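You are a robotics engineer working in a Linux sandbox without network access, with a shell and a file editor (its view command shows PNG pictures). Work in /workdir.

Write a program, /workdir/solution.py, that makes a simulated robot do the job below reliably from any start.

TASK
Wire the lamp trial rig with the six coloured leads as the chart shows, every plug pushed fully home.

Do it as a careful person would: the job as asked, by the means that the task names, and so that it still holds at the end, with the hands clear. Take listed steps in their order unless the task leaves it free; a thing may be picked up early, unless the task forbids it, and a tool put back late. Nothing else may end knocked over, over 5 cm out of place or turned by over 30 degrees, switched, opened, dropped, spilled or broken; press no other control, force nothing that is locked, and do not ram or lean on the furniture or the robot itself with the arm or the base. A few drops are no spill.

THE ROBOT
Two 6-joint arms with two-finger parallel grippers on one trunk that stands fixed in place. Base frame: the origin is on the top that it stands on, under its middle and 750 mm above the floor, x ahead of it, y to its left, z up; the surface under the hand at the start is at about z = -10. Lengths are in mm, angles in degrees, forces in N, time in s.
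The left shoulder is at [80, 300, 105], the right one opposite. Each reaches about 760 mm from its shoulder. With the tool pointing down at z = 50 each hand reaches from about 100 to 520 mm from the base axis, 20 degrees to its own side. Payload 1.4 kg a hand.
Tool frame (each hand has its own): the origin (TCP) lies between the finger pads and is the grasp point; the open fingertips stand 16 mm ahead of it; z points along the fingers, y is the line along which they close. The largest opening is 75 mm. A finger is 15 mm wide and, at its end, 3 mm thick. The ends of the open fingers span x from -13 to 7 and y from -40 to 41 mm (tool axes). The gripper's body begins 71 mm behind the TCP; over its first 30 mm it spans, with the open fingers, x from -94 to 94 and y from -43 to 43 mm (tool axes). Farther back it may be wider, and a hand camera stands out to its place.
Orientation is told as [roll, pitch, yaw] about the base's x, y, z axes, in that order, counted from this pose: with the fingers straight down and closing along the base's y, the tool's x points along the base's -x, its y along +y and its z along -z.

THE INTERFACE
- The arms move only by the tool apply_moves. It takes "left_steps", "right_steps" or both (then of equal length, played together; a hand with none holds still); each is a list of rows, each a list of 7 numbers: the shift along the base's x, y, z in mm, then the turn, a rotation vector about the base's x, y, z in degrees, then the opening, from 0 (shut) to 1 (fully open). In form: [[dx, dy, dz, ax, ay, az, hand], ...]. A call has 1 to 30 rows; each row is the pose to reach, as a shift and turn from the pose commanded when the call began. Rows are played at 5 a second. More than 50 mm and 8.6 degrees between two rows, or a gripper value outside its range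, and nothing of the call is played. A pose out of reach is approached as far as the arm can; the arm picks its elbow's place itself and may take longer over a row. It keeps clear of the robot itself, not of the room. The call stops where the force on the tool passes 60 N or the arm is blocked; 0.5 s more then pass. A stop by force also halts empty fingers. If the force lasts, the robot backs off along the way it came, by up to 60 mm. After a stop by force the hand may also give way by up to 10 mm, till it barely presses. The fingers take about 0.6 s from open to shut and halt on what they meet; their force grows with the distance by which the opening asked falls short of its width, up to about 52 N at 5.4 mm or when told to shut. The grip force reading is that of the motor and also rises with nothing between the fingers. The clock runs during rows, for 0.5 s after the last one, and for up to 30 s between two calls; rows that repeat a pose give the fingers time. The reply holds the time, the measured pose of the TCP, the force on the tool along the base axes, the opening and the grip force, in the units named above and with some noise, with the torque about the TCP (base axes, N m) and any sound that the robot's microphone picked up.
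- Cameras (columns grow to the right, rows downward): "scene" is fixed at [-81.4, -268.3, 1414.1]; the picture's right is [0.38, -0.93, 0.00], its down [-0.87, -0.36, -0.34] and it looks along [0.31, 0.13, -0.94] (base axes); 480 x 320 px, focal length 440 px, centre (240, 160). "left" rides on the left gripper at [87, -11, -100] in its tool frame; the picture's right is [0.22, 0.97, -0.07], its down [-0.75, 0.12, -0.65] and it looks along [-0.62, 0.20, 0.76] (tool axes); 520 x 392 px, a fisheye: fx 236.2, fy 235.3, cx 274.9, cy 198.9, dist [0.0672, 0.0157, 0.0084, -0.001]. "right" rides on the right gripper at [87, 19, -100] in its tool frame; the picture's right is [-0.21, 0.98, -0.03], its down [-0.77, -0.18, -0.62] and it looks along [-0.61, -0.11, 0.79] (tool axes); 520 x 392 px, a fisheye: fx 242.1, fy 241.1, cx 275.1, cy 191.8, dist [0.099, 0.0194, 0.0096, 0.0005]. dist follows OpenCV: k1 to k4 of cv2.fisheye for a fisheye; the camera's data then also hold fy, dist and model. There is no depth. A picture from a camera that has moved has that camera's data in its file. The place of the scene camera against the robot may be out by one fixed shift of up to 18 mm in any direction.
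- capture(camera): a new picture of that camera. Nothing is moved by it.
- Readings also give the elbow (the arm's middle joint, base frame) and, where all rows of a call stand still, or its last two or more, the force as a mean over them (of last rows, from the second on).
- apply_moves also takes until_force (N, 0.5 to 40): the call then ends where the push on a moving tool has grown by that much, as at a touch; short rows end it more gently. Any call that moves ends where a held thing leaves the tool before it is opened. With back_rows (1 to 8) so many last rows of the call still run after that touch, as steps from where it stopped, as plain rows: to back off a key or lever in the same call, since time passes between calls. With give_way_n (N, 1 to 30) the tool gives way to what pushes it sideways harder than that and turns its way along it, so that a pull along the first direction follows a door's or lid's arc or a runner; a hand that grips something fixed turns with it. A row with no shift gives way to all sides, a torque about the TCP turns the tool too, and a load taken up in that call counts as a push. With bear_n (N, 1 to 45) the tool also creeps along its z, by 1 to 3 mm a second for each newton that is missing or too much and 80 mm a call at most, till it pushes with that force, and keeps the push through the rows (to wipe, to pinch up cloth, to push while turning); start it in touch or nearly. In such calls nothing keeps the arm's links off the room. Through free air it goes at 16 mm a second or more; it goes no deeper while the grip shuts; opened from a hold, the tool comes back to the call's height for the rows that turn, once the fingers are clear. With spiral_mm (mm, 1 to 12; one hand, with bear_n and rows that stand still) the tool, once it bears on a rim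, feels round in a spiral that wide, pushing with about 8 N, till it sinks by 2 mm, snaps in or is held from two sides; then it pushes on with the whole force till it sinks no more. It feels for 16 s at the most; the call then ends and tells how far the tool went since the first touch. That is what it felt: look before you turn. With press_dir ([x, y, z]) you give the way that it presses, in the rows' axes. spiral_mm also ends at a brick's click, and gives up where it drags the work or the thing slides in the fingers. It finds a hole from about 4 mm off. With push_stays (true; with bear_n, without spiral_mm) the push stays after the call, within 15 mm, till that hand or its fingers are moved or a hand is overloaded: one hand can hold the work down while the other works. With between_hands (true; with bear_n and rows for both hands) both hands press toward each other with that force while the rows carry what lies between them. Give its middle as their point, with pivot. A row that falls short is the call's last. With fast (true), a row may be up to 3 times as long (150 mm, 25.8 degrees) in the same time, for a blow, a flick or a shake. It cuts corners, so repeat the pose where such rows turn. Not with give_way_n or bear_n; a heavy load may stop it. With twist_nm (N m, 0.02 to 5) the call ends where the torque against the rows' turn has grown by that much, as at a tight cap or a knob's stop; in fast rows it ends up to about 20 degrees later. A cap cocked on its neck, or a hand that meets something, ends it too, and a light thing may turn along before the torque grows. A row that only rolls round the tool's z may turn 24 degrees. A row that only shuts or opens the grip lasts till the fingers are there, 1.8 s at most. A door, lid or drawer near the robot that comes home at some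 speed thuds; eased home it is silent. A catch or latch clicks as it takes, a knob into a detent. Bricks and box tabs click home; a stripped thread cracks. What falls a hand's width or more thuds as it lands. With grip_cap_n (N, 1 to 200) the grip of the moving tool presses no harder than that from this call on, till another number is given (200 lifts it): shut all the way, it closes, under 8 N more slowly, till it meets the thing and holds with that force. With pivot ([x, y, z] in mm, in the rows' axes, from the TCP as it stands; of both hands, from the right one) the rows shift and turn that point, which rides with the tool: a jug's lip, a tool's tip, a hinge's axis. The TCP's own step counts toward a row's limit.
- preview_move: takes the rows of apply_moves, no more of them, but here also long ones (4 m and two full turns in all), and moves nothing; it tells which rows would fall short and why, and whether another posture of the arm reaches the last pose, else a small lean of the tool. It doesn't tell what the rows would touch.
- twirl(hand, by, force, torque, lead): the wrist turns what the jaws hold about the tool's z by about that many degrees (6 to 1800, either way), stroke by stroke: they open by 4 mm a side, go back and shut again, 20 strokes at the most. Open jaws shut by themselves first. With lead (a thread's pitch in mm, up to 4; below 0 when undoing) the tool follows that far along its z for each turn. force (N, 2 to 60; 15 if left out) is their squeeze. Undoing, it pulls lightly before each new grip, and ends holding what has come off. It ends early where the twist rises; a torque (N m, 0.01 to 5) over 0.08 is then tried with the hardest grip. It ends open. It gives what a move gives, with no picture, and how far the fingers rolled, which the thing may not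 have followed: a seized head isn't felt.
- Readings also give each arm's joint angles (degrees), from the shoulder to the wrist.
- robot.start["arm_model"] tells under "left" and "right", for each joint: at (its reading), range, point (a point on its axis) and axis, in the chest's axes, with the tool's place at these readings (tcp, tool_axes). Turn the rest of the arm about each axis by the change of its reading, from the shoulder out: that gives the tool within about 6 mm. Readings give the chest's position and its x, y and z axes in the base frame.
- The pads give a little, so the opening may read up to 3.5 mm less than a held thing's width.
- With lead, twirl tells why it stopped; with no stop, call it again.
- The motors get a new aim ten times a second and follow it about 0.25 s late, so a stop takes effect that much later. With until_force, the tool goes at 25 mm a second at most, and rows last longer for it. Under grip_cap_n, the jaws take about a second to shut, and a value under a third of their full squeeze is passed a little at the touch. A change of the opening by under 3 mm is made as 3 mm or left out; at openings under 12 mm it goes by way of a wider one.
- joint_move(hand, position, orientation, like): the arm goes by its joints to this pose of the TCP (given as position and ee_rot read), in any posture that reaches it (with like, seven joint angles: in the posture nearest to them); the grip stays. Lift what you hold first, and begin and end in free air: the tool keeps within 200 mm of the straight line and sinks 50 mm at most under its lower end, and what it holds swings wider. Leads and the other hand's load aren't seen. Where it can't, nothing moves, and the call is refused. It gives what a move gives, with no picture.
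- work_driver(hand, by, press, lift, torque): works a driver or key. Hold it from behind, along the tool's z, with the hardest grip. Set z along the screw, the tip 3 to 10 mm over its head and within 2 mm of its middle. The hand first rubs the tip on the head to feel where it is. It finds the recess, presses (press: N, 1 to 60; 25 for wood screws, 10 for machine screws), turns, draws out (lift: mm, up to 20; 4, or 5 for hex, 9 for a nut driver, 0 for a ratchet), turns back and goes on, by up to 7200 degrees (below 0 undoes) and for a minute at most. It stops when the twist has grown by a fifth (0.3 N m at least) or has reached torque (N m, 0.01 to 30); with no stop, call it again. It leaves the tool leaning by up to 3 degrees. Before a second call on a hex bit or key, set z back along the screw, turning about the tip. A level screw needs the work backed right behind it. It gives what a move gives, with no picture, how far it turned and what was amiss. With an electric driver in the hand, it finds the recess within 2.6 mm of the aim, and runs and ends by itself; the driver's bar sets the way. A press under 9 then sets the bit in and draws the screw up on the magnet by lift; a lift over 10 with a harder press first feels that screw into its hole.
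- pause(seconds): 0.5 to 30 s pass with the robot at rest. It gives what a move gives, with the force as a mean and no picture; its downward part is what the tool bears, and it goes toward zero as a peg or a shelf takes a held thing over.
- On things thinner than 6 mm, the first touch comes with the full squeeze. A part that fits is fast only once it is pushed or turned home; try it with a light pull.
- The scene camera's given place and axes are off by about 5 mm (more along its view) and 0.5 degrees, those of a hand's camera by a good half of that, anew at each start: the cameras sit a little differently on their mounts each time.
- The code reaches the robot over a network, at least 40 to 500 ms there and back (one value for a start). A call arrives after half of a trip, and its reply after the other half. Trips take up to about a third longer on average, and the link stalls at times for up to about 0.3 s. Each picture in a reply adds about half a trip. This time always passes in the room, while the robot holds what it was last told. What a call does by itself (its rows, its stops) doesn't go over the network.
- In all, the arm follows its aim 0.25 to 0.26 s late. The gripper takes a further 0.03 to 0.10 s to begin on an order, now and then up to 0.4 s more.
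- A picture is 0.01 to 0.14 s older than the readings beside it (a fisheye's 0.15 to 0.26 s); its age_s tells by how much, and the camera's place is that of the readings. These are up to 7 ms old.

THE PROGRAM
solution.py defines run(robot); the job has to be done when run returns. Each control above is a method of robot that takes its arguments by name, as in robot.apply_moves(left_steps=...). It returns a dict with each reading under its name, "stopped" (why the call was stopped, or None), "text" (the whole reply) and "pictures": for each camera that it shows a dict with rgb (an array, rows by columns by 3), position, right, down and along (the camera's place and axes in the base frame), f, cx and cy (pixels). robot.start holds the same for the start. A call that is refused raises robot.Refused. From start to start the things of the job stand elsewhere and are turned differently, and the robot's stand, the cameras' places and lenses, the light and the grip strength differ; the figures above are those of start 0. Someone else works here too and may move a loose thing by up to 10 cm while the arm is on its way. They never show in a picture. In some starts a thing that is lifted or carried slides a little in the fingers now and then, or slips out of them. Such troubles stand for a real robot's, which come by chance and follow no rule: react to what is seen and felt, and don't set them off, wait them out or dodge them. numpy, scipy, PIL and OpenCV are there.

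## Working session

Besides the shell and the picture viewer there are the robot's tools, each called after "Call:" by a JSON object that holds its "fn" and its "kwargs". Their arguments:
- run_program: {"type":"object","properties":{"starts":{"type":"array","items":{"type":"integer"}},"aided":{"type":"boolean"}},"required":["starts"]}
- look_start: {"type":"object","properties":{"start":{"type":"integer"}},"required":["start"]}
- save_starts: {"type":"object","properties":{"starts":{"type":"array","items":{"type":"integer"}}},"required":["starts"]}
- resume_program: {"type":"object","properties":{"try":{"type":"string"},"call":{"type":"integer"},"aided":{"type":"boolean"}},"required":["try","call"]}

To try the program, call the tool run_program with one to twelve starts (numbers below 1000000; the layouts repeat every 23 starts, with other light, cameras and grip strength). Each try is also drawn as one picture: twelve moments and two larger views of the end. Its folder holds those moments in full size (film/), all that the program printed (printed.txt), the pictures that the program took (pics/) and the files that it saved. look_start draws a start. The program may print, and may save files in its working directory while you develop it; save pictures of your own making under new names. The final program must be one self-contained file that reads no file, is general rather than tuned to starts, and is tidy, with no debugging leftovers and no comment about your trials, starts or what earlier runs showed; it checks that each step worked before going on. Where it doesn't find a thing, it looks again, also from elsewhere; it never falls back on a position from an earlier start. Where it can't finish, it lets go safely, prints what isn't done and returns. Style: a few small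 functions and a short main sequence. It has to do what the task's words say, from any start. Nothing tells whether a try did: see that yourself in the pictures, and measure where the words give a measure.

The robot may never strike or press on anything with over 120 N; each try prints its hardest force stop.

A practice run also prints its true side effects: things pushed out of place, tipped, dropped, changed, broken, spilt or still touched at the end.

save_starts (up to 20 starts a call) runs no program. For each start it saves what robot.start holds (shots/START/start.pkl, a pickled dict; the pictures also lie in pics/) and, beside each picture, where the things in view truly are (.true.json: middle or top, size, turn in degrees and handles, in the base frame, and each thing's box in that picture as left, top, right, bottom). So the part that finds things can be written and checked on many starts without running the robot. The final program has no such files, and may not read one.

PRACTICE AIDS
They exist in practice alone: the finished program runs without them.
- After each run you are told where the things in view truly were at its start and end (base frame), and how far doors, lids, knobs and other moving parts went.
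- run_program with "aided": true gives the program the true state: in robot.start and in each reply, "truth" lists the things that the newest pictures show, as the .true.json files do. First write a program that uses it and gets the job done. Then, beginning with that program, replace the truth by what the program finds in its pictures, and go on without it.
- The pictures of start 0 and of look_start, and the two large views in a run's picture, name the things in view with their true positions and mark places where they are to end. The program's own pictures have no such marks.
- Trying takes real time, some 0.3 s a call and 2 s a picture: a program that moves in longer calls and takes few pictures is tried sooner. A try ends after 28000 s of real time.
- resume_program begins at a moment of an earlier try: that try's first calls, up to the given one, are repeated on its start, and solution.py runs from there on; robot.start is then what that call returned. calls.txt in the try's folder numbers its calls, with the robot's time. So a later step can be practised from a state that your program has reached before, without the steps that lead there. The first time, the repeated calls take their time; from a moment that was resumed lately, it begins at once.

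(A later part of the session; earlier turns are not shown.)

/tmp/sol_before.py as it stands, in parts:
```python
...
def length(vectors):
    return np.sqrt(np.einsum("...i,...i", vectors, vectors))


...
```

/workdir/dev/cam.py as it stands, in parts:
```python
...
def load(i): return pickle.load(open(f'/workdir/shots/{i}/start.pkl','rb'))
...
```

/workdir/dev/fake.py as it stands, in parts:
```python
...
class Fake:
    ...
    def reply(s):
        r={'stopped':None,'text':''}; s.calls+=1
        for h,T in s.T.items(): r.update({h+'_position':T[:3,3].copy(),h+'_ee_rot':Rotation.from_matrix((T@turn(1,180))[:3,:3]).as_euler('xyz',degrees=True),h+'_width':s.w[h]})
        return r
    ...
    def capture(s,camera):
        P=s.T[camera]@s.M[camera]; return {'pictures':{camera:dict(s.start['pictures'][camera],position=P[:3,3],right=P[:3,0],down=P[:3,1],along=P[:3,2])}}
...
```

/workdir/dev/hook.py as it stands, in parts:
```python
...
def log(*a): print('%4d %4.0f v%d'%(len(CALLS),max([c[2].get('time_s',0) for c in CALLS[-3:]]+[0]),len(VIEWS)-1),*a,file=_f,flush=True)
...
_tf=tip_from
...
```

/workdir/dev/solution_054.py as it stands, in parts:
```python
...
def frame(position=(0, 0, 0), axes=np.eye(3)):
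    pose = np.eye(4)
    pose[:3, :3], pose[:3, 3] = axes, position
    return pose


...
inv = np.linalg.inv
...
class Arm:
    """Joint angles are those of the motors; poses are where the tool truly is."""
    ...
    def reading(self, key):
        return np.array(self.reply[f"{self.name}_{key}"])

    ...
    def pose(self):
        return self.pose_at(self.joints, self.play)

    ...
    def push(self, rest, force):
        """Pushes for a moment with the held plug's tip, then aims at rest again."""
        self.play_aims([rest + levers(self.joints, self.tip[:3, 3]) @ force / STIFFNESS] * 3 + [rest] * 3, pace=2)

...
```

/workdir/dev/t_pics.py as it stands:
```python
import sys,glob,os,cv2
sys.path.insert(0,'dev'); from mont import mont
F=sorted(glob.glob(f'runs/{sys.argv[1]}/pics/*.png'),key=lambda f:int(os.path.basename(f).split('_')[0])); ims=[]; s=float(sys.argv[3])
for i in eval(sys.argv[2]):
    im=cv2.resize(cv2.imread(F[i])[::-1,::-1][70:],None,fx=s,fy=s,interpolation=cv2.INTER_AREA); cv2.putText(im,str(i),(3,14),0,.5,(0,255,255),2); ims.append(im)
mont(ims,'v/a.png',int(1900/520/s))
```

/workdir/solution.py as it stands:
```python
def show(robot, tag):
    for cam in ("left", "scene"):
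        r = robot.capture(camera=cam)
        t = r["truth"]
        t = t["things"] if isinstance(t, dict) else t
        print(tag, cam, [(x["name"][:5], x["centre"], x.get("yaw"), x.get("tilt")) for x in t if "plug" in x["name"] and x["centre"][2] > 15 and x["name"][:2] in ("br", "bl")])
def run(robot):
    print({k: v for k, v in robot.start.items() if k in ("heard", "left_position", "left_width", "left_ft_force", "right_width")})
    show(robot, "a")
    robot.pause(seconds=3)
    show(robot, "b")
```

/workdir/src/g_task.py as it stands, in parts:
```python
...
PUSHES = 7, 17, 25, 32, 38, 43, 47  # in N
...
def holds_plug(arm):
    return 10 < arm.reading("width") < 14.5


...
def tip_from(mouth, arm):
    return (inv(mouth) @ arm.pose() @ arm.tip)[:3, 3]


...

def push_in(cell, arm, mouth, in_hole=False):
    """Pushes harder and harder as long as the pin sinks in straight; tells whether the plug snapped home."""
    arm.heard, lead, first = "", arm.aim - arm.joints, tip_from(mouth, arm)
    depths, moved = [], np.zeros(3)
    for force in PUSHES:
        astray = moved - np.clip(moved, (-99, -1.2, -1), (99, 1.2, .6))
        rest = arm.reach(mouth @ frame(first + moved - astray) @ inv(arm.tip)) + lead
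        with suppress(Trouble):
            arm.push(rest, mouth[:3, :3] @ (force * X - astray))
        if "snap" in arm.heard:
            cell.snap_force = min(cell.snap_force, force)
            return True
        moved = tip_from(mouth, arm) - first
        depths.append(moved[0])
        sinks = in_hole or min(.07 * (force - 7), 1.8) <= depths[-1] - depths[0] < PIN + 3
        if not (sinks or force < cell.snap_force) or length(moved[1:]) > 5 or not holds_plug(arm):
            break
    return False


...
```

```bash
cd /workdir; cp dev/solution_054.py solution.py; cat >> solution.py <<'E'

def show(robot, tag):
    r = robot.capture(camera="left")
    t = r["truth"]
    t = t["things"] if isinstance(t, dict) else t
    print(tag, r["left_position"] if "left_position" in r else "", [(x["name"][:5], x["centre"], x.get("yaw"), x.get("tilt")) for x in t if "plug" in x["name"] and x["centre"][2] > 15 and x["name"][:2] in ("br", "bl")], [(x["name"], x["centre"]) for x in t if "lead" not in x["name"] and "centre" in x][:3])
def run(robot):
    arm = Arm(robot, "left")
    arm.opening = 0
    arm.tip = inv(arm.pose()) @ frame(arm.pose()[:3, 3] + (32, 0, -12))
    show(robot, "start")
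    rest = arm.aim
    for f in (17, 25, 25, 32, 38, 43):
        arm.heard = ""
        arm.push(rest, f * X)
        print(f, arm.heard, arm.reading("position"))
        show(robot, f)
E
```

```text
(no output)
```

Call:
{"fn": "resume_program", "kwargs": {"try": "054_start7041", "call": 266, "aided": true}}

```text
start 7041: the program crashed; ended at 385 s after 0 calls; force stops 0; side effects: tr brown lead b is still touched; picture: runs/056_start7041/film.png
truly, at the start (base frame, mm): brown rig lead middle [390.0, 204.0, -1.0]; brown lead plug middle [332.0, 307.0, 3.0], turned -118.0 degrees; brown lead plug middle [348.0, 75.0, 3.0], turned -32.0 degrees; black rig lead middle [176.0, 190.0, -1.0]; black lead plug middle [203.0, 338.0, 3.0], turned 173.0 degrees; black lead plug middle [154.0, 42.0, 3.0], turned -3.0 degrees; purple rig lead middle [243.0, 141.0, 0.0]; purple lead plug middle [151.0, 251.0, 3.0], turned -120.0 degrees; purple lead plug middle [304.0, 9.0, 2.0], turned 15.0 degrees; red rig lead middle [200.0, -307.0, -1.0]; red lead plug middle [197.0, -105.0, 2.0], turned -16.0 degrees; red lead plug middle [155.0, -503.0, 2.0], turned 149.0 degrees; yellow rig lead middle [375.0, -300.0, -1.0]; yellow lead plug middle [397.0, -156.0, 3.0], turned -36.0 degrees; yellow lead plug middle [385.0, -454.0, 3.0], turned -179.0 degrees; white rig lead middle [285.0, -251.0, -1.0]
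truly, at the end (base frame, mm): brown rig lead middle [340.0, 252.0, 28.0]; brown lead plug middle [419.0, 302.0, 38.0], turned 86.0 degrees; brown lead plug middle [417.0, 212.0, 38.0], turned -91.0 degrees; black rig lead middle [176.0, 190.0, -1.0]; black lead plug middle [203.0, 338.0, 3.0], turned 173.0 degrees; black lead plug middle [154.0, 42.0, 3.0], turned -3.0 degrees; purple rig lead middle [243.0, 141.0, 0.0]; purple lead plug middle [151.0, 251.0, 3.0], turned -120.0 degrees; purple lead plug middle [304.0, 9.0, 2.0], turned 15.0 degrees; red rig lead middle [200.0, -307.0, -1.0]; red lead plug middle [197.0, -105.0, 2.0], turned -16.0 degrees; red lead plug middle [155.0, -503.0, 2.0], turned 149.0 degrees; yellow rig lead middle [345.0, -196.0, 27.0]; yellow lead plug middle [419.0, -114.0, 38.0], turned -83.0 degrees; yellow lead plug middle [420.0, -263.0, 38.0], turned -104.0 degrees; white rig lead middle [285.0, -251.0, -1.0]
Traceback (most recent call last):
  File "solution.py", line 1617, in run
    arm = Arm(robot, "left")
  File "solution.py", line 630, in __init__
    self.mount = inv(self.read_pose()) @ View(robot.start["pictures"][name]).pose
                                              ~~~~~~~~~~~~~~~~~~~~~~~^^^^^^
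KeyError: 'left'
```

```bash
cd /workdir; python3 - <<'E'
s=open('solution.py').read()
s=s.replace('''    arm = Arm(robot, "left")
    arm.opening = 0''','''    robot.start["pictures"] = robot.capture(camera="left")["pictures"]
    arm = Arm(robot, "left")
    arm.opening = 0''')
open('solution.py','w').write(s)
E
```

```text
(no output)
```

Call:
{"fn": "resume_program", "kwargs": {"try": "054_start7041", "call": 266, "aided": true}}

```text
start 7041: the program crashed; ended at 390 s after 5 calls; force stops 0; side effects: tr brown lead b is still touched; picture: runs/057_start7041/film.png
truly, at the start (base frame, mm): brown rig lead middle [390.0, 204.0, -1.0]; brown lead plug middle [332.0, 307.0, 3.0], turned -118.0 degrees; brown lead plug middle [348.0, 75.0, 3.0], turned -32.0 degrees; black rig lead middle [176.0, 190.0, -1.0]; black lead plug middle [203.0, 338.0, 3.0], turned 173.0 degrees; black lead plug middle [154.0, 42.0, 3.0], turned -3.0 degrees; purple rig lead middle [243.0, 141.0, 0.0]; purple lead plug middle [151.0, 251.0, 3.0], turned -120.0 degrees; purple lead plug middle [304.0, 9.0, 2.0], turned 15.0 degrees; red rig lead middle [200.0, -307.0, -1.0]; red lead plug middle [197.0, -105.0, 2.0], turned -16.0 degrees; red lead plug middle [155.0, -503.0, 2.0], turned 149.0 degrees; yellow rig lead middle [375.0, -300.0, -1.0]; yellow lead plug middle [397.0, -156.0, 3.0], turned -36.0 degrees; yellow lead plug middle [385.0, -454.0, 3.0], turned -179.0 degrees; white rig lead middle [285.0, -251.0, -1.0]
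truly, at the end (base frame, mm): brown rig lead middle [341.0, 251.0, 28.0]; brown lead plug middle [419.0, 302.0, 38.0], turned 86.0 degrees; brown lead plug middle [419.0, 212.0, 38.0], turned -91.0 degrees; black rig lead middle [176.0, 190.0, -1.0]; black lead plug middle [203.0, 338.0, 3.0], turned 173.0 degrees; black lead plug middle [154.0, 42.0, 3.0], turned -3.0 degrees; purple rig lead middle [243.0, 141.0, 0.0]; purple lead plug middle [151.0, 251.0, 3.0], turned -120.0 degrees; purple lead plug middle [304.0, 9.0, 2.0], turned 15.0 degrees; red rig lead middle [200.0, -307.0, -1.0]; red lead plug middle [197.0, -105.0, 2.0], turned -16.0 degrees; red lead plug middle [155.0, -503.0, 2.0], turned 149.0 degrees; yellow rig lead middle [345.0, -196.0, 27.0]; yellow lead plug middle [419.0, -114.0, 38.0], turned -83.0 degrees; yellow lead plug middle [420.0, -263.0, 38.0], turned -104.0 degrees; white rig lead middle [285.0, -251.0, -1.0]
start  [('brown', [419.0, 302.0, 38.0], 86.0, 91), ('brown', [417.0, 212.0, 38.0], -91.0, 90)] []
17  [402.5 210.4  53.5]
17  [('brown', [419.0, 302.0, 38.0], 86.0, 91), ('brown', [417.0, 212.0, 38.0], -91.0, 90)] []
Traceback (most recent call last):
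  File "solution.py", line 1625, in run
    arm.push(rest, f * X)
    ~~~~~~~~^^^^^^^^^^^^^
  File "solution.py", line 788, in push
    self.play_aims([rest + levers(self.joints, self.tip[:3, 3]) @ force / STIFFNESS] * 3 + [rest] * 3, pace=2)
    ~~~~~~~~~~~~~~^^^^^^^^^^^^^^^^^^^^^^^^^^^^^^^^^^^^^^^^^^^^^^^^^^^^^^^^^^^^^^^^^^^^^^^^^^^^^^^^^^^^^^^^^^^^
  File "solution.py", line 731, in play_aims
    raise Trouble(f"the {self.name} arm stopped: {self.reply['stopped'] or 'out of reach'}")
<run_path>.Trouble: the left arm stopped: stopped in row 6 (left hand): the arm was blocked; the commanded pose is now the measured one
```

```bash
cd /workdir; cp dev/solution_054.py solution.py; python3 dev/t_snap.py 044 | cut -c1-150; for r in runs/045_* runs/048_*; do echo -n "$(basename $r | cut -c10-):$(tail -1 $r/dev.txt | grep -o 'real.*') "; done; echo; grep -h EXTRA runs/048_*/dev.txt | sed 's/.*EXTRA//; s/row [0-9]*//' | sort | uniq -c | sort -rn | head; grep -n "^PIN\|PIN =" src/*.py; sed -n 55,135p src/g_task.py
```

```text
044 6022 17 32
046 7010 
047 7010 17 17 25lDRIM
048 7012 25 25 32 32 32 32 32 32 32 32 32 32
048 7013 17 17 17 25 25 25 25 25 25 32lSURT 32rCOON 32rDRIM
048 7014 25 25 25 25 25 25 32 32 32 32 32 43lDRIN
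048 7015 25 25 25 25 32 32 32 32 32 32 32 32
048 7016 17 17 17 17 17 17 17 17rDRIN/43 17 17 17 25rSUPT
048 7017 17 25 25 25 25 25 32 32 32 32 32 32
048 7018 17 17 17 17 17 17 25 25 25 25 32lSURT 32rAMBN
048 7019 25 25 32 32 32 32 32 32 32 32 32 32
048 7020 25 25 25 25 32 32 32rDRI1/43 32 32 32 32 38rCOON
048 7021 17 17 17 17 25 25 25 25 25 25 25 32rSUPT
048 7022 7 17 17 17 17 17 17 17 17 17 17 17
048 7033 25 25 25 32 32 32 32 32 32 32 32 32
050 7030 32
051 7030 43
052 7030 38
053 7030 38
7000: 7001: 7002: 7003: 7004: 7005: 7006: 7007: 7008: 7009: 7010: 7011: 7012:real 2075 7013:real 1173 7014:real 1164 7015:real 1414 7016:real 2467 7017:real 1395 7018:real 1207 7019:real 1184 7020:real 1364 7021:real 1396 7022:real 1497 7033:real 1532 
     86  {'heard': 'snap'} None
     24  {'heard': 'snap', 'stopped in  (right hand)': 'the arm was blocked; the commanded pose is now the measured one'} stopped in row 6 (right hand): the arm was blocked; the commanded pose is now the measured one
     16  {'stopped in  (right hand)': 'the arm was blocked; the commanded pose is now the measured one'} stopped in row 6 (right hand): the arm was blocked; the commanded pose is now the measured one
     14  {'stopped in  (left hand)': 'the arm was blocked; the commanded pose is now the measured one', 'heard': 'snap'} stopped in row 6 (left hand): the arm was blocked; the commanded pose is now the measured one
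     12  {'stopped in  (right hand)': 'the arm was blocked; the commanded pose is now the measured one', 'heard': 'snap'} stopped in row 6 (right hand): the arm was blocked; the commanded pose is now the measured one
      8  {'stopped in  (left hand)': 'the arm was blocked; the commanded pose is now the measured one'} stopped in row 6 (left hand): the arm was blocked; the commanded pose is now the measured one
      6  {'heard': 'snap', 'stopped in  (left hand)': 'the arm was blocked; the commanded pose is now the measured one'} stopped in row 6 (left hand): the arm was blocked; the commanded pose is now the measured one
      2  {'stopped in  (right hand)': 'the arm was blocked; the commanded pose is now the measured one'} stopped in row 7 (right hand): the arm was blocked; the commanded pose is now the measured one
      1  {'stopped in  (right hand)': 'the arm was blocked; the commanded pose is now the measured one'} stopped in row 5 (right hand): the arm was blocked; the commanded pose is now the measured one
      1  {'stopped in  (left hand)': 'the arm was blocked; the commanded pose is now the measured one'} stopped in row 5 (left hand): the arm was blocked; the commanded pose is now the measured one
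src/c_plugs.py:4:RADIUS, HALF_BODY, PIN = 6.5, 12.2, 9
    return loose_plugs(cell, colour)[:count]


# ---------------------------------------------------------------- handling plugs

# Places to try, left of and over the hole; the wide ring is for a socket that can't be seen.
FEELING = [(0, .2), (0, 2.2), (0, -1.9), (-2.1, .2), (2.1, .2), (1.6, 1.8), (-1.6, -1.5), (-1.6, 1.8), (1.6, -1.5)]
WIDE_FEELING = FEELING + [*4 * level(range(0, 360, 30))[:, :2]]
PUSHES = 7, 17, 25, 32, 38, 43, 47  # in N


class Askew(Trouble):
    """The plug was badly held, as when it is taken from on top of a lead."""


def holds_plug(arm):
    return 10 < arm.reading("width") < 14.5


def hover(cell, grasp, plug):
    """Looks at the plug from just over the place to grip it, and gives it as seen from there."""
    arm = grasp.arm
    cell.travel(arm, arm.reach(HOVER @ plug.pose @ grasp.grip))
    forget(cell, [plug])
    arm.grip(OPEN + 12)  # so that the fingers don't hide it
    view, arm.opening = arm.look(), OPEN
    cell.note_bench(view)
    for seen in loose_plugs(cell, plug.colour):
        if apart(seen, plug) < 15 and seen.score < SURE < plug.score:  # the better look tells which way it points
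            image = tints(view.rgb)
            seen.pose[:], _ = fit_lying_plug(view, image, *plug_and_ground(view, image, seen.pose), plug.pose, spin=60)
        in_reach = apart(seen, plug) < (15 if taking_posture(cell, grasp, seen.pose) is None else 25)
        if in_reach and seen.pose[:3, 0] @ plug.pose[:3, 0] > .9:
            return seen
    raise Trouble(f"the {plug.colour} plug is not where it was seen")


def pick_up(arm, pose, back=None):
    """Sets the fingers on the bench, shuts them and lifts; back is a shift to make while still low."""
    arm.slide(frame(10 * Z) @ pose, rest=0)
    arm.slide(ONTO_BENCH @ pose, step=5, rest=2)
    arm.grip(0)
    arm.taken_at = arm.pose()
    if back is not None:
        pose = frame(back) @ pose
        arm.slide(frame(6 * Z) @ pose, step=8, rest=0)
    arm.slide(HOVER @ pose, rest=0)


def way_back(cell, grasp, plug):
    """The shift that draws a pin away from a wired lead, which it would otherwise lift, or None."""
    if fenced_in(cell, (plug.pose @ TIP)[:3, 3], spare=35):
        for back in np.outer((-30, -20, -10), plug.pose[:3, 0]):
            if taking_posture(cell, grasp, frame(back) @ plug.pose, ask=True) is not None:
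                return back


def take(cell, grasp, plug):
    arm, plug = grasp.arm, hover(cell, grasp, plug)
    pick_up(arm, plug.pose @ grasp.grip, way_back(cell, grasp, plug))
    held = inv(arm.taken_at) @ plug.pose
    arm.tip = frame(held[:3, 3] * (1, 0, 1)) @ turn(1, heading((held[0, 0], -held[2, 0]))) @ TIP
    arm.tip = arm.tip @ turn(0, 180 * is_reversed(grasp))
    if not holds_plug(arm):
        raise Trouble(f"the {plug.colour} plug was not gripped")
    return plug


def release(arm, away):
    arm.tip = arm.taken_at = None
    arm.grip(22)
    arm.slide(frame(away) @ arm.pose(), rest=0)
    arm.opening = OPEN


def lay(cell, arm, pose):
    cell.travel(arm, arm.reach(HOVER @ pose), step=20, rest=0)
    arm.slide(pose, rest=1)
    release(arm, HOVER[:3, 3])

tail: cannot open 'runs/045_start7000/dev.txt' for reading: No such file or directory
tail: cannot open 'runs/045_start7001/dev.txt' for reading: No such file or directory
tail: cannot open 'runs/045_start7002/dev.txt' for reading: No such file or directory
tail: cannot open 'runs/045_start7003/dev.txt' for reading: No such file or directory
tail: cannot open 'runs/045_start7004/dev.txt' for reading: No such file or directory
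tail: cannot open 'runs/045_start7005/dev.txt' for reading: No such file or directory
tail: cannot open 'runs/045_start7006/dev.txt' for reading: No such file or directory
tail: cannot open 'runs/045_start7007/dev.txt' for reading: No such file or directory
tail: cannot open 'runs/045_start7008/dev.txt' for reading: No such file or directory
tail: cannot open 'runs/045_start7009/dev.txt' for reading: No such file or directory
tail: cannot open 'runs/045_start7010/dev.txt' for reading: No such file or directory
tail: cannot open 'runs/045_start7011/dev.txt' for reading: No such file or directory
```

```bash
cd /workdir; python3 - <<'E'
p='src/g_task.py'; s=open(p).read()
s=s.replace('''def push_in(cell, arm, mouth, in_hole=False):
    """Pushes harder and harder as long as the pin sinks in straight; tells whether the plug snapped home."""
''','''def push_on(arm, mouth, lead, force):
    """The snap comes before the last millimetres, so this pushes on till the plug sinks no more."""
    for _ in range(3):
        depth = tip_from(mouth, arm)[0]
        with suppress(Trouble):
            arm.push(arm.joints + lead, force * mouth[:3, 0])
        if tip_from(mouth, arm)[0] - depth < .5 or not holds_plug(arm):
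            break


def push_in(cell, arm, mouth, in_hole=False):
    """Pushes harder and harder as long as the pin sinks in straight; tells whether the plug snapped home."""
''')
s=s.replace('''            cell.snap_force = min(cell.snap_force, force)
            return True
''','''            cell.snap_force = min(cell.snap_force, force)
            push_on(arm, mouth, lead, min(force + 7, PUSHES[-1]))
            return True
''')
open(p,'w').write(s)
E
cat > dev/hook_on.py <<'E'
_po=push_on; _push=Arm.push; _on=[]
def _true(arm):
    r=arm.robot.r.capture(camera=arm.name); CALLS.append(('capture',{},{})); t=r.get('truth',[]); t=t['things'] if isinstance(t,dict) else t
    P=[x for x in t if 'plug' in x['name']]; p=arm.pose()[:3,3]
    if not P: return None
    x=min(P,key=lambda x:length(np.array(x['centre'])-p))
    return x['centre'][0] if length(np.array(x['centre'])-p)<40 else None
def _p2(s,rest,force):
    try: _push(s,rest,force)
    finally:
        if _on: _on.append('%s %s w%.1f F%s%s'%(_true(s),_tf(_on[0],s)-_on[1],s.reading('width'),s.reading('ft_force').round(),' STOP' if s.reply['stopped'] else ''))
Arm.push=_p2
def push_on(arm,mouth,lead,force):
    _on[:]=[mouth,_tf(mouth,arm),'%s %d N x%.1f %s'%(arm.name[0],force,_tf(mouth,arm)[0],_true(arm))]
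    _po(arm,mouth,lead,force); log('ON',' | '.join(_on[2:])); _on.clear()
E
cat dev/build.sh; dev/build.sh dev/hook.py dev/hook_on.py; python3 -c "import runpy;runpy.run_path('solution.py')"; rm -f dev.txt
```

```text
#!/bin/sh
cd /workdir; cat src/*.py "$@" > solution.py; python3 -m py_compile solution.py; rm -rf __pycache__; wc -l solution.py; date
1740 solution.py
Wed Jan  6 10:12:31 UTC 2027
```

Call:
{"fn": "run_program", "kwargs": {"starts": [7041,7014,7019,7013], "aided": true}}

```text
start 7041: the program ran to its end; ended at 836 s after 611 calls; force stops 0; side effects: none; picture: runs/058_start7041/film.png
truly, at the start (base frame, mm): brown rig lead middle [390.0, 204.0, -1.0]; brown lead plug middle [332.0, 307.0, 3.0], turned -118.0 degrees; brown lead plug middle [348.0, 75.0, 3.0], turned -32.0 degrees; black rig lead middle [176.0, 190.0, -1.0]; black lead plug middle [203.0, 338.0, 3.0], turned 173.0 degrees; black lead plug middle [154.0, 42.0, 3.0], turned -3.0 degrees; purple rig lead middle [243.0, 141.0, 0.0]; purple lead plug middle [151.0, 251.0, 3.0], turned -120.0 degrees; purple lead plug middle [304.0, 9.0, 2.0], turned 15.0 degrees; red rig lead middle [200.0, -307.0, -1.0]; red lead plug middle [197.0, -105.0, 2.0], turned -16.0 degrees; red lead plug middle [155.0, -503.0, 2.0], turned 149.0 degrees; yellow rig lead middle [375.0, -300.0, -1.0]; yellow lead plug middle [397.0, -156.0, 3.0], turned -36.0 degrees; yellow lead plug middle [385.0, -454.0, 3.0], turned -179.0 degrees; white rig lead middle [285.0, -251.0, -1.0]
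truly, at the end (base frame, mm): brown rig lead middle [341.0, 251.0, 27.0]; brown lead plug middle [419.0, 302.0, 38.0], turned 67.0 degrees; brown lead plug middle [419.0, 212.0, 38.0], turned -92.0 degrees; black rig lead middle [344.0, 85.0, 30.0]; black lead plug middle [419.0, 172.0, 38.0], turned -47.0 degrees; black lead plug middle [419.0, 14.0, 39.0], turned -86.0 degrees; purple rig lead middle [344.0, 28.0, 28.0]; purple lead plug middle [419.0, 94.0, 38.0], turned 79.0 degrees; purple lead plug middle [419.0, -27.0, 38.0], turned 92.0 degrees; red rig lead middle [341.0, -219.0, 19.0]; red lead plug middle [419.0, -73.0, 39.0], turned -89.0 degrees; red lead plug middle [420.0, -355.0, 38.0], turned -94.0 degrees; yellow rig lead middle [350.0, -201.0, 28.0]; yellow lead plug middle [419.0, -114.0, 38.0], turned -86.0 degrees; yellow lead plug middle [420.0, -263.0, 38.0], turned -102.0 degrees; white rig lead middle [345.0, -299.0, 21.0]
All twelve plugs snapped in.

start 7014: the program ran to its end; ended at 969 s after 707 calls; force stops 0; side effects: none; picture: runs/058_start7014/film.png
truly, at the start (base frame, mm): brown rig lead middle [245.0, 400.0, -3.0]; brown lead plug middle [303.0, 525.0, 1.0], turned 145.0 degrees; brown lead plug middle [281.0, 282.0, 1.0], turned 44.0 degrees; black rig lead middle [183.0, 380.0, -1.0]; black lead plug middle [153.0, 526.0, 1.0], turned 175.0 degrees; black lead plug middle [257.0, 248.0, 1.0], turned 35.0 degrees; purple rig lead middle [206.0, 294.0, -3.0]; purple lead plug middle [202.0, 439.0, 1.0], turned 1.0 degrees; purple lead plug middle [253.0, 162.0, 1.0], turned -149.0 degrees; red rig lead middle [100.0, -33.0, -3.0]; red lead plug middle [165.0, 148.0, 1.0], turned 163.0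 degrees; red lead plug middle [120.0, -228.0, 1.0], turned 16.0 degrees; yellow rig lead middle [277.0, -86.0, -3.0]; yellow lead plug middle [302.0, 61.0, 1.0], turned -23.0 degrees; yellow lead plug middle [341.0, -203.0, 1.0], turned -113.0 degrees; white rig lead middle [199.0, -142.0, -3.0]
truly, at the end (base frame, mm): brown rig lead middle [288.0, 414.0, 26.0]; brown lead plug middle [363.0, 468.0, 37.0], turned 89.0 degrees; brown lead plug middle [368.0, 379.0, 37.0], turned -93.0 degrees; black rig lead middle [300.0, 253.0, 25.0]; black lead plug middle [370.0, 337.0, 37.0], turned 46.0 degrees; black lead plug middle [379.0, 182.0, 36.0], turned -96.0 degrees; purple rig lead middle [303.0, 192.0, 28.0]; purple lead plug middle [375.0, 260.0, 37.0], turned 89.0 degrees; purple lead plug middle [382.0, 141.0, 37.0], turned -87.0 degrees; red rig lead middle [315.0, -46.0, 24.0]; red lead plug middle [384.0, 93.0, 37.0], turned 91.0 degrees; red lead plug middle [400.0, -188.0, 37.0], turned -87.0 degrees; yellow rig lead middle [315.0, -31.0, 20.0]; yellow lead plug middle [387.0, 52.0, 37.0], turned -85.0 degrees; yellow lead plug middle [395.0, -96.0, 37.0], turned -87.0 degrees; white rig lead middle [321.0, -137.0, 22.0]
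black lead: the black plug was not gripped
All twelve plugs snapped in.

start 7019: the program ran to its end; ended at 933 s after 726 calls; force stops 0; side effects: none; picture: runs/058_start7019/film.png
truly, at the start (base frame, mm): brown rig lead middle [343.0, 46.0, -4.0]; brown lead plug middle [307.0, 186.0, 0.0], turned -151.0 degrees; brown lead plug middle [363.0, -100.0, 0.0], turned 7.0 degrees; black rig lead middle [271.0, 163.0, -4.0]; black lead plug middle [336.0, 306.0, 0.0], turned 0.0 degrees; black lead plug middle [208.0, 19.0, 0.0], turned -18.0 degrees; purple rig lead middle [241.0, 135.0, -3.0]; purple lead plug middle [195.0, 267.0, 0.0], turned -149.0 degrees; purple lead plug middle [253.0, -2.0, 0.0], turned -19.0 degrees; red rig lead middle [147.0, -282.0, -3.0]; red lead plug middle [257.0, -142.0, 0.0], turned -74.0 degrees; red lead plug middle [157.0, -472.0, 0.0], turned 179.0 degrees; yellow rig lead middle [336.0, -386.0, -4.0]; yellow lead plug middle [326.0, -230.0, 0.0], turned -179.0 degrees; yellow lead plug middle [338.0, -540.0, 0.0], turned -13.0 degrees; white rig lead middle [193.0, -271.0, -4.0]
truly, at the end (base frame, mm): brown rig lead middle [314.0, 184.0, 26.0]; brown lead plug middle [391.0, 139.0, 36.0], turned 133.0 degrees; black rig lead middle [310.0, 18.0, 26.0]; black lead plug middle [390.0, 97.0, 36.0], turned 76.0 degrees; black lead plug middle [384.0, -57.0, 36.0], turned -91.0 degrees; purple rig lead middle [311.0, -48.0, 25.0]; purple lead plug middle [387.0, 20.0, 36.0], turned 86.0 degrees; purple lead plug middle [383.0, -99.0, 37.0], turned 86.0 degrees; red rig lead middle [298.0, -288.0, 16.0]; red lead plug middle [381.0, -147.0, 37.0], turned -93.0 degrees; red lead plug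 middle [372.0, -428.0, 37.0], turned -88.0 degrees; yellow rig lead middle [301.0, -267.0, 20.0]; yellow lead plug middle [380.0, -188.0, 36.0], turned 66.0 degrees; yellow lead plug middle [375.0, -336.0, 36.0], turned -95.0 degrees; white rig lead middle [296.0, -377.0, 21.0]; white lead plug middle [379.0, -230.0, 36.0], turned -91.0 degrees
purple lead: the right arm can't reach
purple lead: the right arm can't reach
All twelve plugs snapped in.

start 7013: the program ran to its end; ended at 1012 s after 784 calls; force stops 0; side effects: none; picture: runs/058_start7013/film.png
truly, at the start (base frame, mm): brown rig lead middle [349.0, -39.0, 0.0]; brown lead plug middle [364.0, 101.0, 0.0], turned -180.0 degrees; brown lead plug middle [369.0, -179.0, 0.0], turned -2.0 degrees; black rig lead middle [79.0, -41.0, -4.0]; black lead plug middle [141.0, 91.0, 0.0], turned -47.0 degrees; black lead plug middle [119.0, -173.0, 0.0], turned -135.0 degrees; purple rig lead middle [281.0, 77.0, -4.0]; purple lead plug middle [269.0, 208.0, 0.0], turned 143.0 degrees; purple lead plug middle [360.0, -43.0, 0.0], turned 35.0 degrees; red rig lead middle [149.0, -435.0, -3.0]; red lead plug middle [191.0, -253.0, 0.0], turned -44.0 degrees; red lead plug middle [199.0, -625.0, 0.0], turned 180.0 degrees; yellow rig lead middle [304.0, -457.0, -4.0]; yellow lead plug middle [291.0, -306.0, 0.0], turned 0.0 degrees; yellow lead plug middle [264.0, -601.0, 0.0], turned 120.0 degrees; white rig lead middle [210.0, -326.0, -3.0]
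truly, at the end (base frame, mm): brown rig lead middle [334.0, 108.0, 19.0]; brown lead plug middle [411.0, 154.0, 36.0], turned -92.0 degrees; brown lead plug middle [408.0, 65.0, 36.0], turned 88.0 degrees; black rig lead middle [327.0, -56.0, 26.0]; black lead plug middle [407.0, 24.0, 36.0], turned -90.0 degrees; black lead plug middle [401.0, -132.0, 36.0], turned -93.0 degrees; purple rig lead middle [332.0, -117.0, 19.0]; purple lead plug middle [403.0, -53.0, 36.0], turned 36.0 degrees; purple lead plug middle [400.0, -173.0, 37.0], turned -87.0 degrees; red rig lead middle [315.0, -363.0, 21.0]; red lead plug middle [398.0, -220.0, 36.0], turned -92.0 degrees; red lead plug middle [389.0, -502.0, 36.0], turned -93.0 degrees; yellow rig lead middle [319.0, -339.0, 20.0]; yellow lead plug middle [397.0, -262.0, 36.0], turned -90.0 degrees; yellow lead plug middle [392.0, -410.0, 36.0], turned -93.0 degrees; white rig lead middle [315.0, -444.0, 24.0]
purple lead: the plug slipped in the fingers
All twelve plugs snapped in.
```

```bash
cd /workdir; for r in runs/058_*; do echo $r; grep " ON " $r/dev.txt | sed 's/.* ON //; s/  */ /g'; done; grep -h EXTRA runs/058_*/dev.txt | grep -o "'heard': '[^']*'" | sort | uniq -c
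```

```text
runs/058_start7013
l 32 N x9.0 408.0 | 408.0 [2.4 1.4 1.1] w12.5 F[ 1. 0. -3.] STOP | 408.0 [2. 1.5 0.7] w12.5 F[ 1. -0. -4.] STOP
l 24 N x7.3 411.0 | 411.0 [0.3 1. 0.1] w12.5 F[-3. 2. 2.]
r 32 N x6.5 404.0 | 404.0 [ 1.8 -1.8 0.8] w12.6 F[-0. 1. -4.] STOP | 404.0 [ 2.6 -2.2 0.8] w12.6 F[-1. 1. -3.] STOP | 404.0 [ 3. -2.6 1. ] w12.6 F[ 1. 1. -1.] STOP
r 39 N x9.5 400.0 | 400.0 [ 2.6 -1.2 2.5] w12.6 F[ 5. 4. -9.] STOP | 400.0 [ 1.6 -1.3 1.3] w12.6 F[ 2. 2. -5.] STOP
r 32 N x10.5 397.0 | 397.0 [ 1.2 -0.4 0.9] w12.6 F[ 2. 1. -5.] STOP | 397.0 [ 0.3 -0.6 0.3] w12.6 F[ 1. 0. -3.] STOP
r 32 N x9.0 392.0 | 392.0 [1.5 1.3 1.6] w12.6 F[ 2. 0. -3.] STOP | 392.0 [1.6 1.6 1.6] w12.6 F[ 2. 0. -4.] STOP
r 39 N x9.5 389.0 | 389.0 [1.4 0.8 1. ] w12.5 F[ 2. -2. -4.] STOP | 389.0 [0.8 1.1 0.6] w12.5 F[ 1. -1. -4.] STOP
r 32 N x10.2 398.0 | 398.0 [ 1. -1. 0.9] w12.6 F[ 1. 0. -4.] STOP | 398.0 [ 1.3 -1.3 1.1] w12.6 F[ 2. 1. -3.] STOP
r 32 N x11.1 None | None [ 1.2 -0. 1.1] w12.5 F[ 3. 0. -5.] STOP | None [ 0.5 -0.2 0.5] w12.5 F[ 2. -0. -2.] STOP
r 32 N x11.0 None | None [0.5 0.4 0. ] w12.6 F[-1. 1. -1.] | None [1.1 0.7 0. ] w12.6 F[-3. 2. -0.] | None [ 1. 0.3 -0. ] w12.6 F[-2. 2. -2.]
l 39 N x5.8 407.0 | 407.0 [1.7 1.1 1.2] w12.5 F[ 0. -0. -3.] STOP | 407.0 [1.7 1.3 1.2] w12.5 F[ 2. -0. -3.] STOP
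l 24 N x6.0 401.0 | 401.0 [0.8 0.3 0.2] w12.6 F[-3. 0. 3.] | 401.0 [0.7 0.1 0.1] w12.6 F[-4. 4. 0.]
runs/058_start7014
r 32 N x4.8 386.0 | 386.0 [ 1.3 0.1 -0.3] w12.2 F[-2. -1. 0.] | 387.0 [ 1.5 0.1 -0.5] w12.2 F[-3. -2. 0.]
r 32 N x7.4 395.0 | 395.0 [ 1.6 -1.4 0.8] w12.2 F[ 2. 2. -4.] STOP | 395.0 [ 1.6 -1.3 0.8] w12.2 F[ 1. 0. -3.] STOP
l 47 N x6.5 362.0 | 363.0 [ 3.8 -0.4 1.5] w12.2 F[ 5. 4. -8.] STOP | 363.0 [ 3.8 -0.2 -0.2] w12.4 F[ 2. 1. -3.] STOP
l 32 N x8.9 367.0 | 368.0 [ 0.6 -0.3 0.4] w12.2 F[ 1. -0. -3.] STOP | 368.0 [ 1.1 -0.1 0.9] w12.2 F[ 3. -0. -3.] STOP | 368.0 [ 0.7 -0.1 0.5] w12.2 F[ 1. 0. -3.] STOP
l 32 N x0.3 370.0 | 370.0 [ 1.6 -0. 1.6] w12.1 F[ 4. 0. -8.] STOP | 370.0 [ 1.7 -0.1 1.6] w12.1 F[ 4. 0. -7.] STOP
l 32 N x1.3 379.0 | 379.0 [ 0.2 -0.4 0.5] w12.1 F[ 1. -0. -3.] STOP
l 39 N x11.4 375.0 | 375.0 [1. 0.4 2. ] w12.2 F[ 2. -2. -4.] STOP | 375.0 [1.9 0.3 2.5] w12.2 F[ 5. -3. -8.] STOP | 375.0 [1. 0.3 1.7] w12.2 F[ 2. -1. -3.] STOP
l 32 N x5.5 381.0 | 382.0 [1.8 1.9 0.6] w12.1 F[ 2. -1. -4.] STOP | 382.0 [2.5 2. 1.2] w12.1 F[ 0. -2. -4.] STOP | 382.0 [2. 2.1 0.6] w12.1 F[ 1. -2. -3.] STOP
r 32 N x10.2 None | None [ 0.2 -0.2 -0.3] w12.2 F[ 1. -1. -2.]
r 39 N x13.0 None | None [ 2. -0.1 2.8] w12.2 F[ 3. 2. -3.] STOP | None [ 2.1 -0.2 3.5] w12.2 F[ 5. 1. -9.] STOP
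r 39 N x8.2 384.0 | 384.0 [ 2.5 -1.7 1.4] w12.1 F[-1. 2. -2.] STOP | 384.0 [ 3.1 -1.6 1.6] w12.1 F[-1. 2. 0.] STOP | 384.0 [ 3. -1.5 0.8] w12.2 F[-1. 1. -0.] STOP
r 39 N x11.9 400.0 | 400.0 [1.5 0.1 1.5] w12.1 F[ 2. 2. -3.] STOP | 400.0 [2. 0. 1.7] w12.1 F[ 3. 2. -4.] STOP | 400.0 [ 3.1 -0.2 2.5] w12.1 F[ 4. 3. -8.] STOP
runs/058_start7019
r 39 N x10.1 380.0 | 380.0 [ 1. -0.4 1.2] w12.9 F[ 2. 2. -4.] STOP | 380.0 [ 1.1 -1. 1.1] w12.9 F[ 0. 2. -3.] STOP
r 39 N x10.4 375.0 | 375.0 [0.3 0.7 0.2] w12.9 F[ 2. -1. -3.] STOP
l 32 N x5.8 394.0 | 394.0 [ 0.3 -0.1 0.4] w12.6 F[ 1. -2. -3.] STOP
l 39 N x6.1 391.0 | 391.0 [ 1.9 -0. 2. ] w12.9 F[ 5. -3. -10.] STOP | 391.0 [0.7 0.1 1.2] w12.9 F[ 2. -1. -4.] STOP
r 39 N x9.3 387.0 | 387.0 [ 0.3 -0.6 0.1] w12.6 F[-1. -2. -0.]
l 39 N x8.9 383.0 | 383.0 [1.7 0.5 0.7] w12.6 F[-1. 3. -2.] STOP | 383.0 [2.4 0.5 1.1] w12.6 F[-2. 2. -2.] STOP | 383.0 [3.5 0.7 1.5] w12.6 F[-2. 3. -3.] STOP
l 32 N x5.3 389.0 | 390.0 [2.5 0.9 1. ] w12.9 F[ 2. -0. -3.] STOP | 390.0 [3. 1. 1.4] w12.9 F[ 2. -1. -4.] STOP | 390.0 [3.2 1.1 1.6] w12.9 F[ 1. -0. -4.] STOP
l 39 N x3.8 384.0 | 384.0 [2.2 0.6 1.2] w12.9 F[-0. 0. -2.] STOP | 384.0 [2. 0.4 1. ] w12.9 F[-1. 1. -3.] STOP
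r 39 N x10.5 381.0 | 381.0 [ 0.5 -0.5 0.2] w12.6 F[ 0. 2. -3.] STOP
r 39 N x9.4 None | None [2.3 0.7 2. ] w12.9 F[ 1. -3. -5.] STOP | None [2.4 0.7 2. ] w12.9 F[ 3. -3. -7.] STOP
r 39 N x10.7 None | None [2.1 2.7 1.1] w12.9 F[-0. -2. -3.] STOP | None [3.8 3.9 2. ] w12.9 F[-2. -3. -0.] STOP | None [2.5 3.7 1. ] w12.9 F[ 1. -3. -4.] STOP
r 39 N x10.2 379.0 | 379.0 [-0.1 -0.9 -0.4] w12.9 F[ 0. 1. -1.] STOP
runs/058_start7041
r 39 N x12.0 420.0 | 420.0 [ 1.4 -0.7 1.9] w12.4 F[ 6. 1. -10.] STOP | 420.0 [ 1.5 -0.7 2.2] w12.4 F[ 6. 2. -11.] STOP
r 39 N x8.6 419.0 | 419.0 [1.8 0. 1.6] w12.4 F[ 2. 2. -5.] STOP | 419.0 [1.4 0.2 1.2] w12.4 F[ 1. 1. -2.] STOP
l 39 N x10.3 419.0 | 419.0 [1.1 0.5 1.5] w12.4 F[ 5. -0. -7.] STOP | 419.0 [0.3 0.5 0.5] w12.4 F[ 2. -0. -2.] STOP
l 39 N x7.5 419.0 | 419.0 [0.4 0.6 0.3] w12.4 F[ 2. -1. -3.] STOP
r 39 N x10.5 419.0 | 419.0 [2.3 0.1 2.3] w12.4 F[ 0. 1. -3.] STOP | 419.0 [ 1.7 -0.2 1.8] w12.4 F[ 1. 1. -4.] STOP
r 32 N x6.2 None | None [3. 0.3 1.3] w12.4 F[ 3. 2. -2.] STOP | None [2.8 0.3 1. ] w12.4 F[ 2. 1. -2.] STOP
l 39 N x6.8 419.0 | 419.0 [3.1 2.6 0.8] w12.4 F[-1. -2. 1.] STOP | 419.0 [2.9 3.1 0.1] w12.4 F[-1. -2. -1.] STOP
r 39 N x6.5 419.0 | 419.0 [ 4.4 -1.3 2.4] w12.4 F[ 0. -1. -3.] STOP | 419.0 [ 4. -1.2 1.3] w12.4 F[ 1. -2. -3.] STOP
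l 39 N x11.5 419.0 | 419.0 [0.7 0.7 0.3] w12.4 F[ 1. -2. -4.] STOP | 419.0 [1.2 0.5 1. ] w12.4 F[ 4. -3. -5.] STOP
l 39 N x7.7 419.0 | 419.0 [2. 1.2 1.1] w12.4 F[ 1. -2. -2.] STOP | 419.0 [2.6 1.2 1.7] w12.4 F[-1. -2. -3.] STOP | 419.0 [2.8 1.5 1.7] w12.4 F[ 0. -2. -4.] STOP
r 39 N x9.3 419.0 | 419.0 [ 0.1 -0.1 0.2] w12.4 F[ 0. 0. -2.] STOP
r 39 N x11.3 420.0 | 420.0 [3.3 0.9 3.4] w12.4 F[ 8. -1. -14.] STOP | 420.0 [3. 0.8 3.2] w12.4 F[ 5. 0. -7.] STOP
     48 'heard': 'snap'
      1 'heard': 'thud'
```

```bash
cd /workdir; f=$(grep -l thud runs/058_*/dev.txt); echo $f; grep -B14 -A12 thud $f | cut -c1-170; grep -c thud runs/048_*/dev.txt | tr '\n' ' '
```

```text
runs/058_start7014/dev.txt
 339  478 v60 look_at [[317.1 503.8   6.5]] 
 345  484 v61 look_at [[ 273.  -139.7    6.5]] 
 349  492 v62 look_at [[ 115.5 -188.6    6.5]] 
 355  502 v63 look_at [[310.4 623.6   6.5]] 
 361  508 v64 look_at [[ 317.4 -217.4    6.5]] 
 367  519 v65 look_at [[  -2.1 -235.2    6.5]] 
 370    0 v65 plan plug_in black(257,169,5|-43) 0.76 left(t36,l0) DRIVER IN
 374  528 v66 hover  black(258,169,5|-43) 0.79
 374  528 v66 way_back  None
 378  540 v66 TROUBLE the black plug was not gripped
 383  546 v66 lay  None
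 383  546 v66 let_go  None
 383  546 v66 let_go  None
 383  546 v66 == step [black 1]
 386  548 v66 EXTRA {'heard': 'thud'} None
 387  548 v67 look_at [[258.4 168.6   5.4]] 
 390    0 v67 plan plug_in black(254,114,5|-73) 0.92 left(t36,l0) DRIVER IN
 394  555 v68 hover  black(254,114,5|-73) 0.87
 394  555 v68 way_back  None
 398  563 v68 take 12.1 [-17.5   0.   23.4]
 402  566 v70     F 0 tip [-28.5  -0.9  24.6]
 403  570 v70     F 1.5 tip [-12.6  -0.5  -3. ]
 404  570 v71 held(-0.2,1.2,-0)
 404  570 v71     F 0 tip [-10.8   1.2   0. ]
 405  573 v71     F 1.5 tip [-7.5  0.3 -0.9]
 406  576 v71     F 1.5 tip [-7.5  0.3 -0.9]
 407  579 v71     F 1.5 tip [-7.2  1.2 -1.1]
runs/048_start7012/dev.txt:0 runs/048_start7013/dev.txt:0 runs/048_start7014/dev.txt:0 runs/048_start7015/dev.txt:0 runs/048_start7016/dev.txt:0 runs/048_start7017/dev.txt:0 runs/048_start7018/dev.txt:0 runs/048_start7019/dev.txt:0 runs/048_start7020/dev.txt:0 runs/048_start7021/dev.txt:0 runs/048_start7022/dev.txt:0 runs/048_start7033/dev.txt:0 
```

```bash
cd /workdir; python3 - <<'E'
import pickle,glob,os
D=pickle.load(open('runs/058_start7014/log.pkl','rb')); C=D['calls']
for i in range(371,388):
    n,k,r=C[i]
    if n!='preview_move': print(i+1,n,{a:r.get(a) for a in('time_s','left_position','left_width','left_ft_force','right_position','heard') if r.get(a) is not None}, list(k)[:1], len(k.get('left_steps',[])))
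print(sum(c[0]=='capture' for c in C[:374])+2)
E
grep -l thud runs/*/dev.txt | tr '\n' ' '; python3 dev/t_pics.py 058_start7014 'range(84,92)' 0.9
```

```text
372 apply_moves {'time_s': 526.6, 'left_position': [259.0, 176.8, 75.8], 'left_width': 27.0, 'left_ft_force': [0.6, -0.8, -0.4], 'right_position': [110.0, -589.3, 147.0]} ['left_steps'] 21
373 apply_moves {'time_s': 528.1, 'left_position': [258.8, 178.3, 75.7], 'left_width': 39.1, 'left_ft_force': [1.1, -0.3, 0.8], 'right_position': [110.0, -589.3, 147.0]} ['left_steps'] 3
374 capture {} ['camera'] 0
375 apply_moves {'time_s': 530.9, 'left_position': [255.5, 176.3, 27.9], 'left_width': 27.2, 'left_ft_force': [-2.8, 0.9, 6.1], 'right_position': [110.0, -589.3, 147.0]} ['left_steps'] 4
376 apply_moves {'time_s': 532.7, 'left_position': [257.4, 169.4, 14.9], 'left_width': 27.4, 'left_ft_force': [-5.8, 2.6, 12.7], 'right_position': [110.0, -589.3, 147.1]} ['left_steps'] 6
377 apply_moves {'time_s': 538.7, 'left_position': [259.6, 169.0, 14.9], 'left_width': 25.6, 'left_ft_force': [-0.7, 0.9, 5.4], 'right_position': [110.0, -589.4, 147.1]} ['left_steps'] 3
378 apply_moves {'time_s': 540.4, 'left_position': [261.6, 175.5, 76.0], 'left_width': 25.7, 'left_ft_force': [1.0, -0.7, -1.1], 'right_position': [110.0, -589.4, 147.1]} ['left_steps'] 5
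380 apply_moves {'time_s': 541.3, 'left_position': [256.7, 171.7, 72.3], 'left_width': 25.7, 'left_ft_force': [0.6, 0.1, 0.4], 'right_position': [110.0, -589.4, 147.1]} ['left_steps'] 1
381 apply_moves {'time_s': 543.0, 'left_position': [257.9, 168.7, 15.0], 'left_width': 25.7, 'left_ft_force': [-1.4, 0.1, 4.3], 'right_position': [110.0, -589.4, 147.1]} ['left_steps'] 5
382 apply_moves {'time_s': 544.2, 'left_position': [258.8, 167.7, 15.3], 'left_width': 25.9, 'left_ft_force': [-0.8, -0.1, 2.3], 'right_position': [110.0, -589.4, 147.1]} ['left_steps'] 3
383 apply_moves {'time_s': 545.8, 'left_position': [261.4, 167.8, 75.3], 'left_width': 25.9, 'left_ft_force': [-0.8, -0.7, -0.3], 'right_position': [110.0, -589.4, 147.1]} ['left_steps'] 5
386 apply_moves {'time_s': 548.1, 'left_position': [235.8, 186.7, 141.3], 'left_width': 27.0, 'left_ft_force': [-0.2, 1.3, -1.3], 'right_position': [110.0, -589.4, 147.1], 'heard': 'thud'} ['left_steps'] 7
387 capture {} ['camera'] 0
86
runs/015_start4/dev.txt runs/032_start67/dev.txt runs/058_start7014/dev.txt 
```

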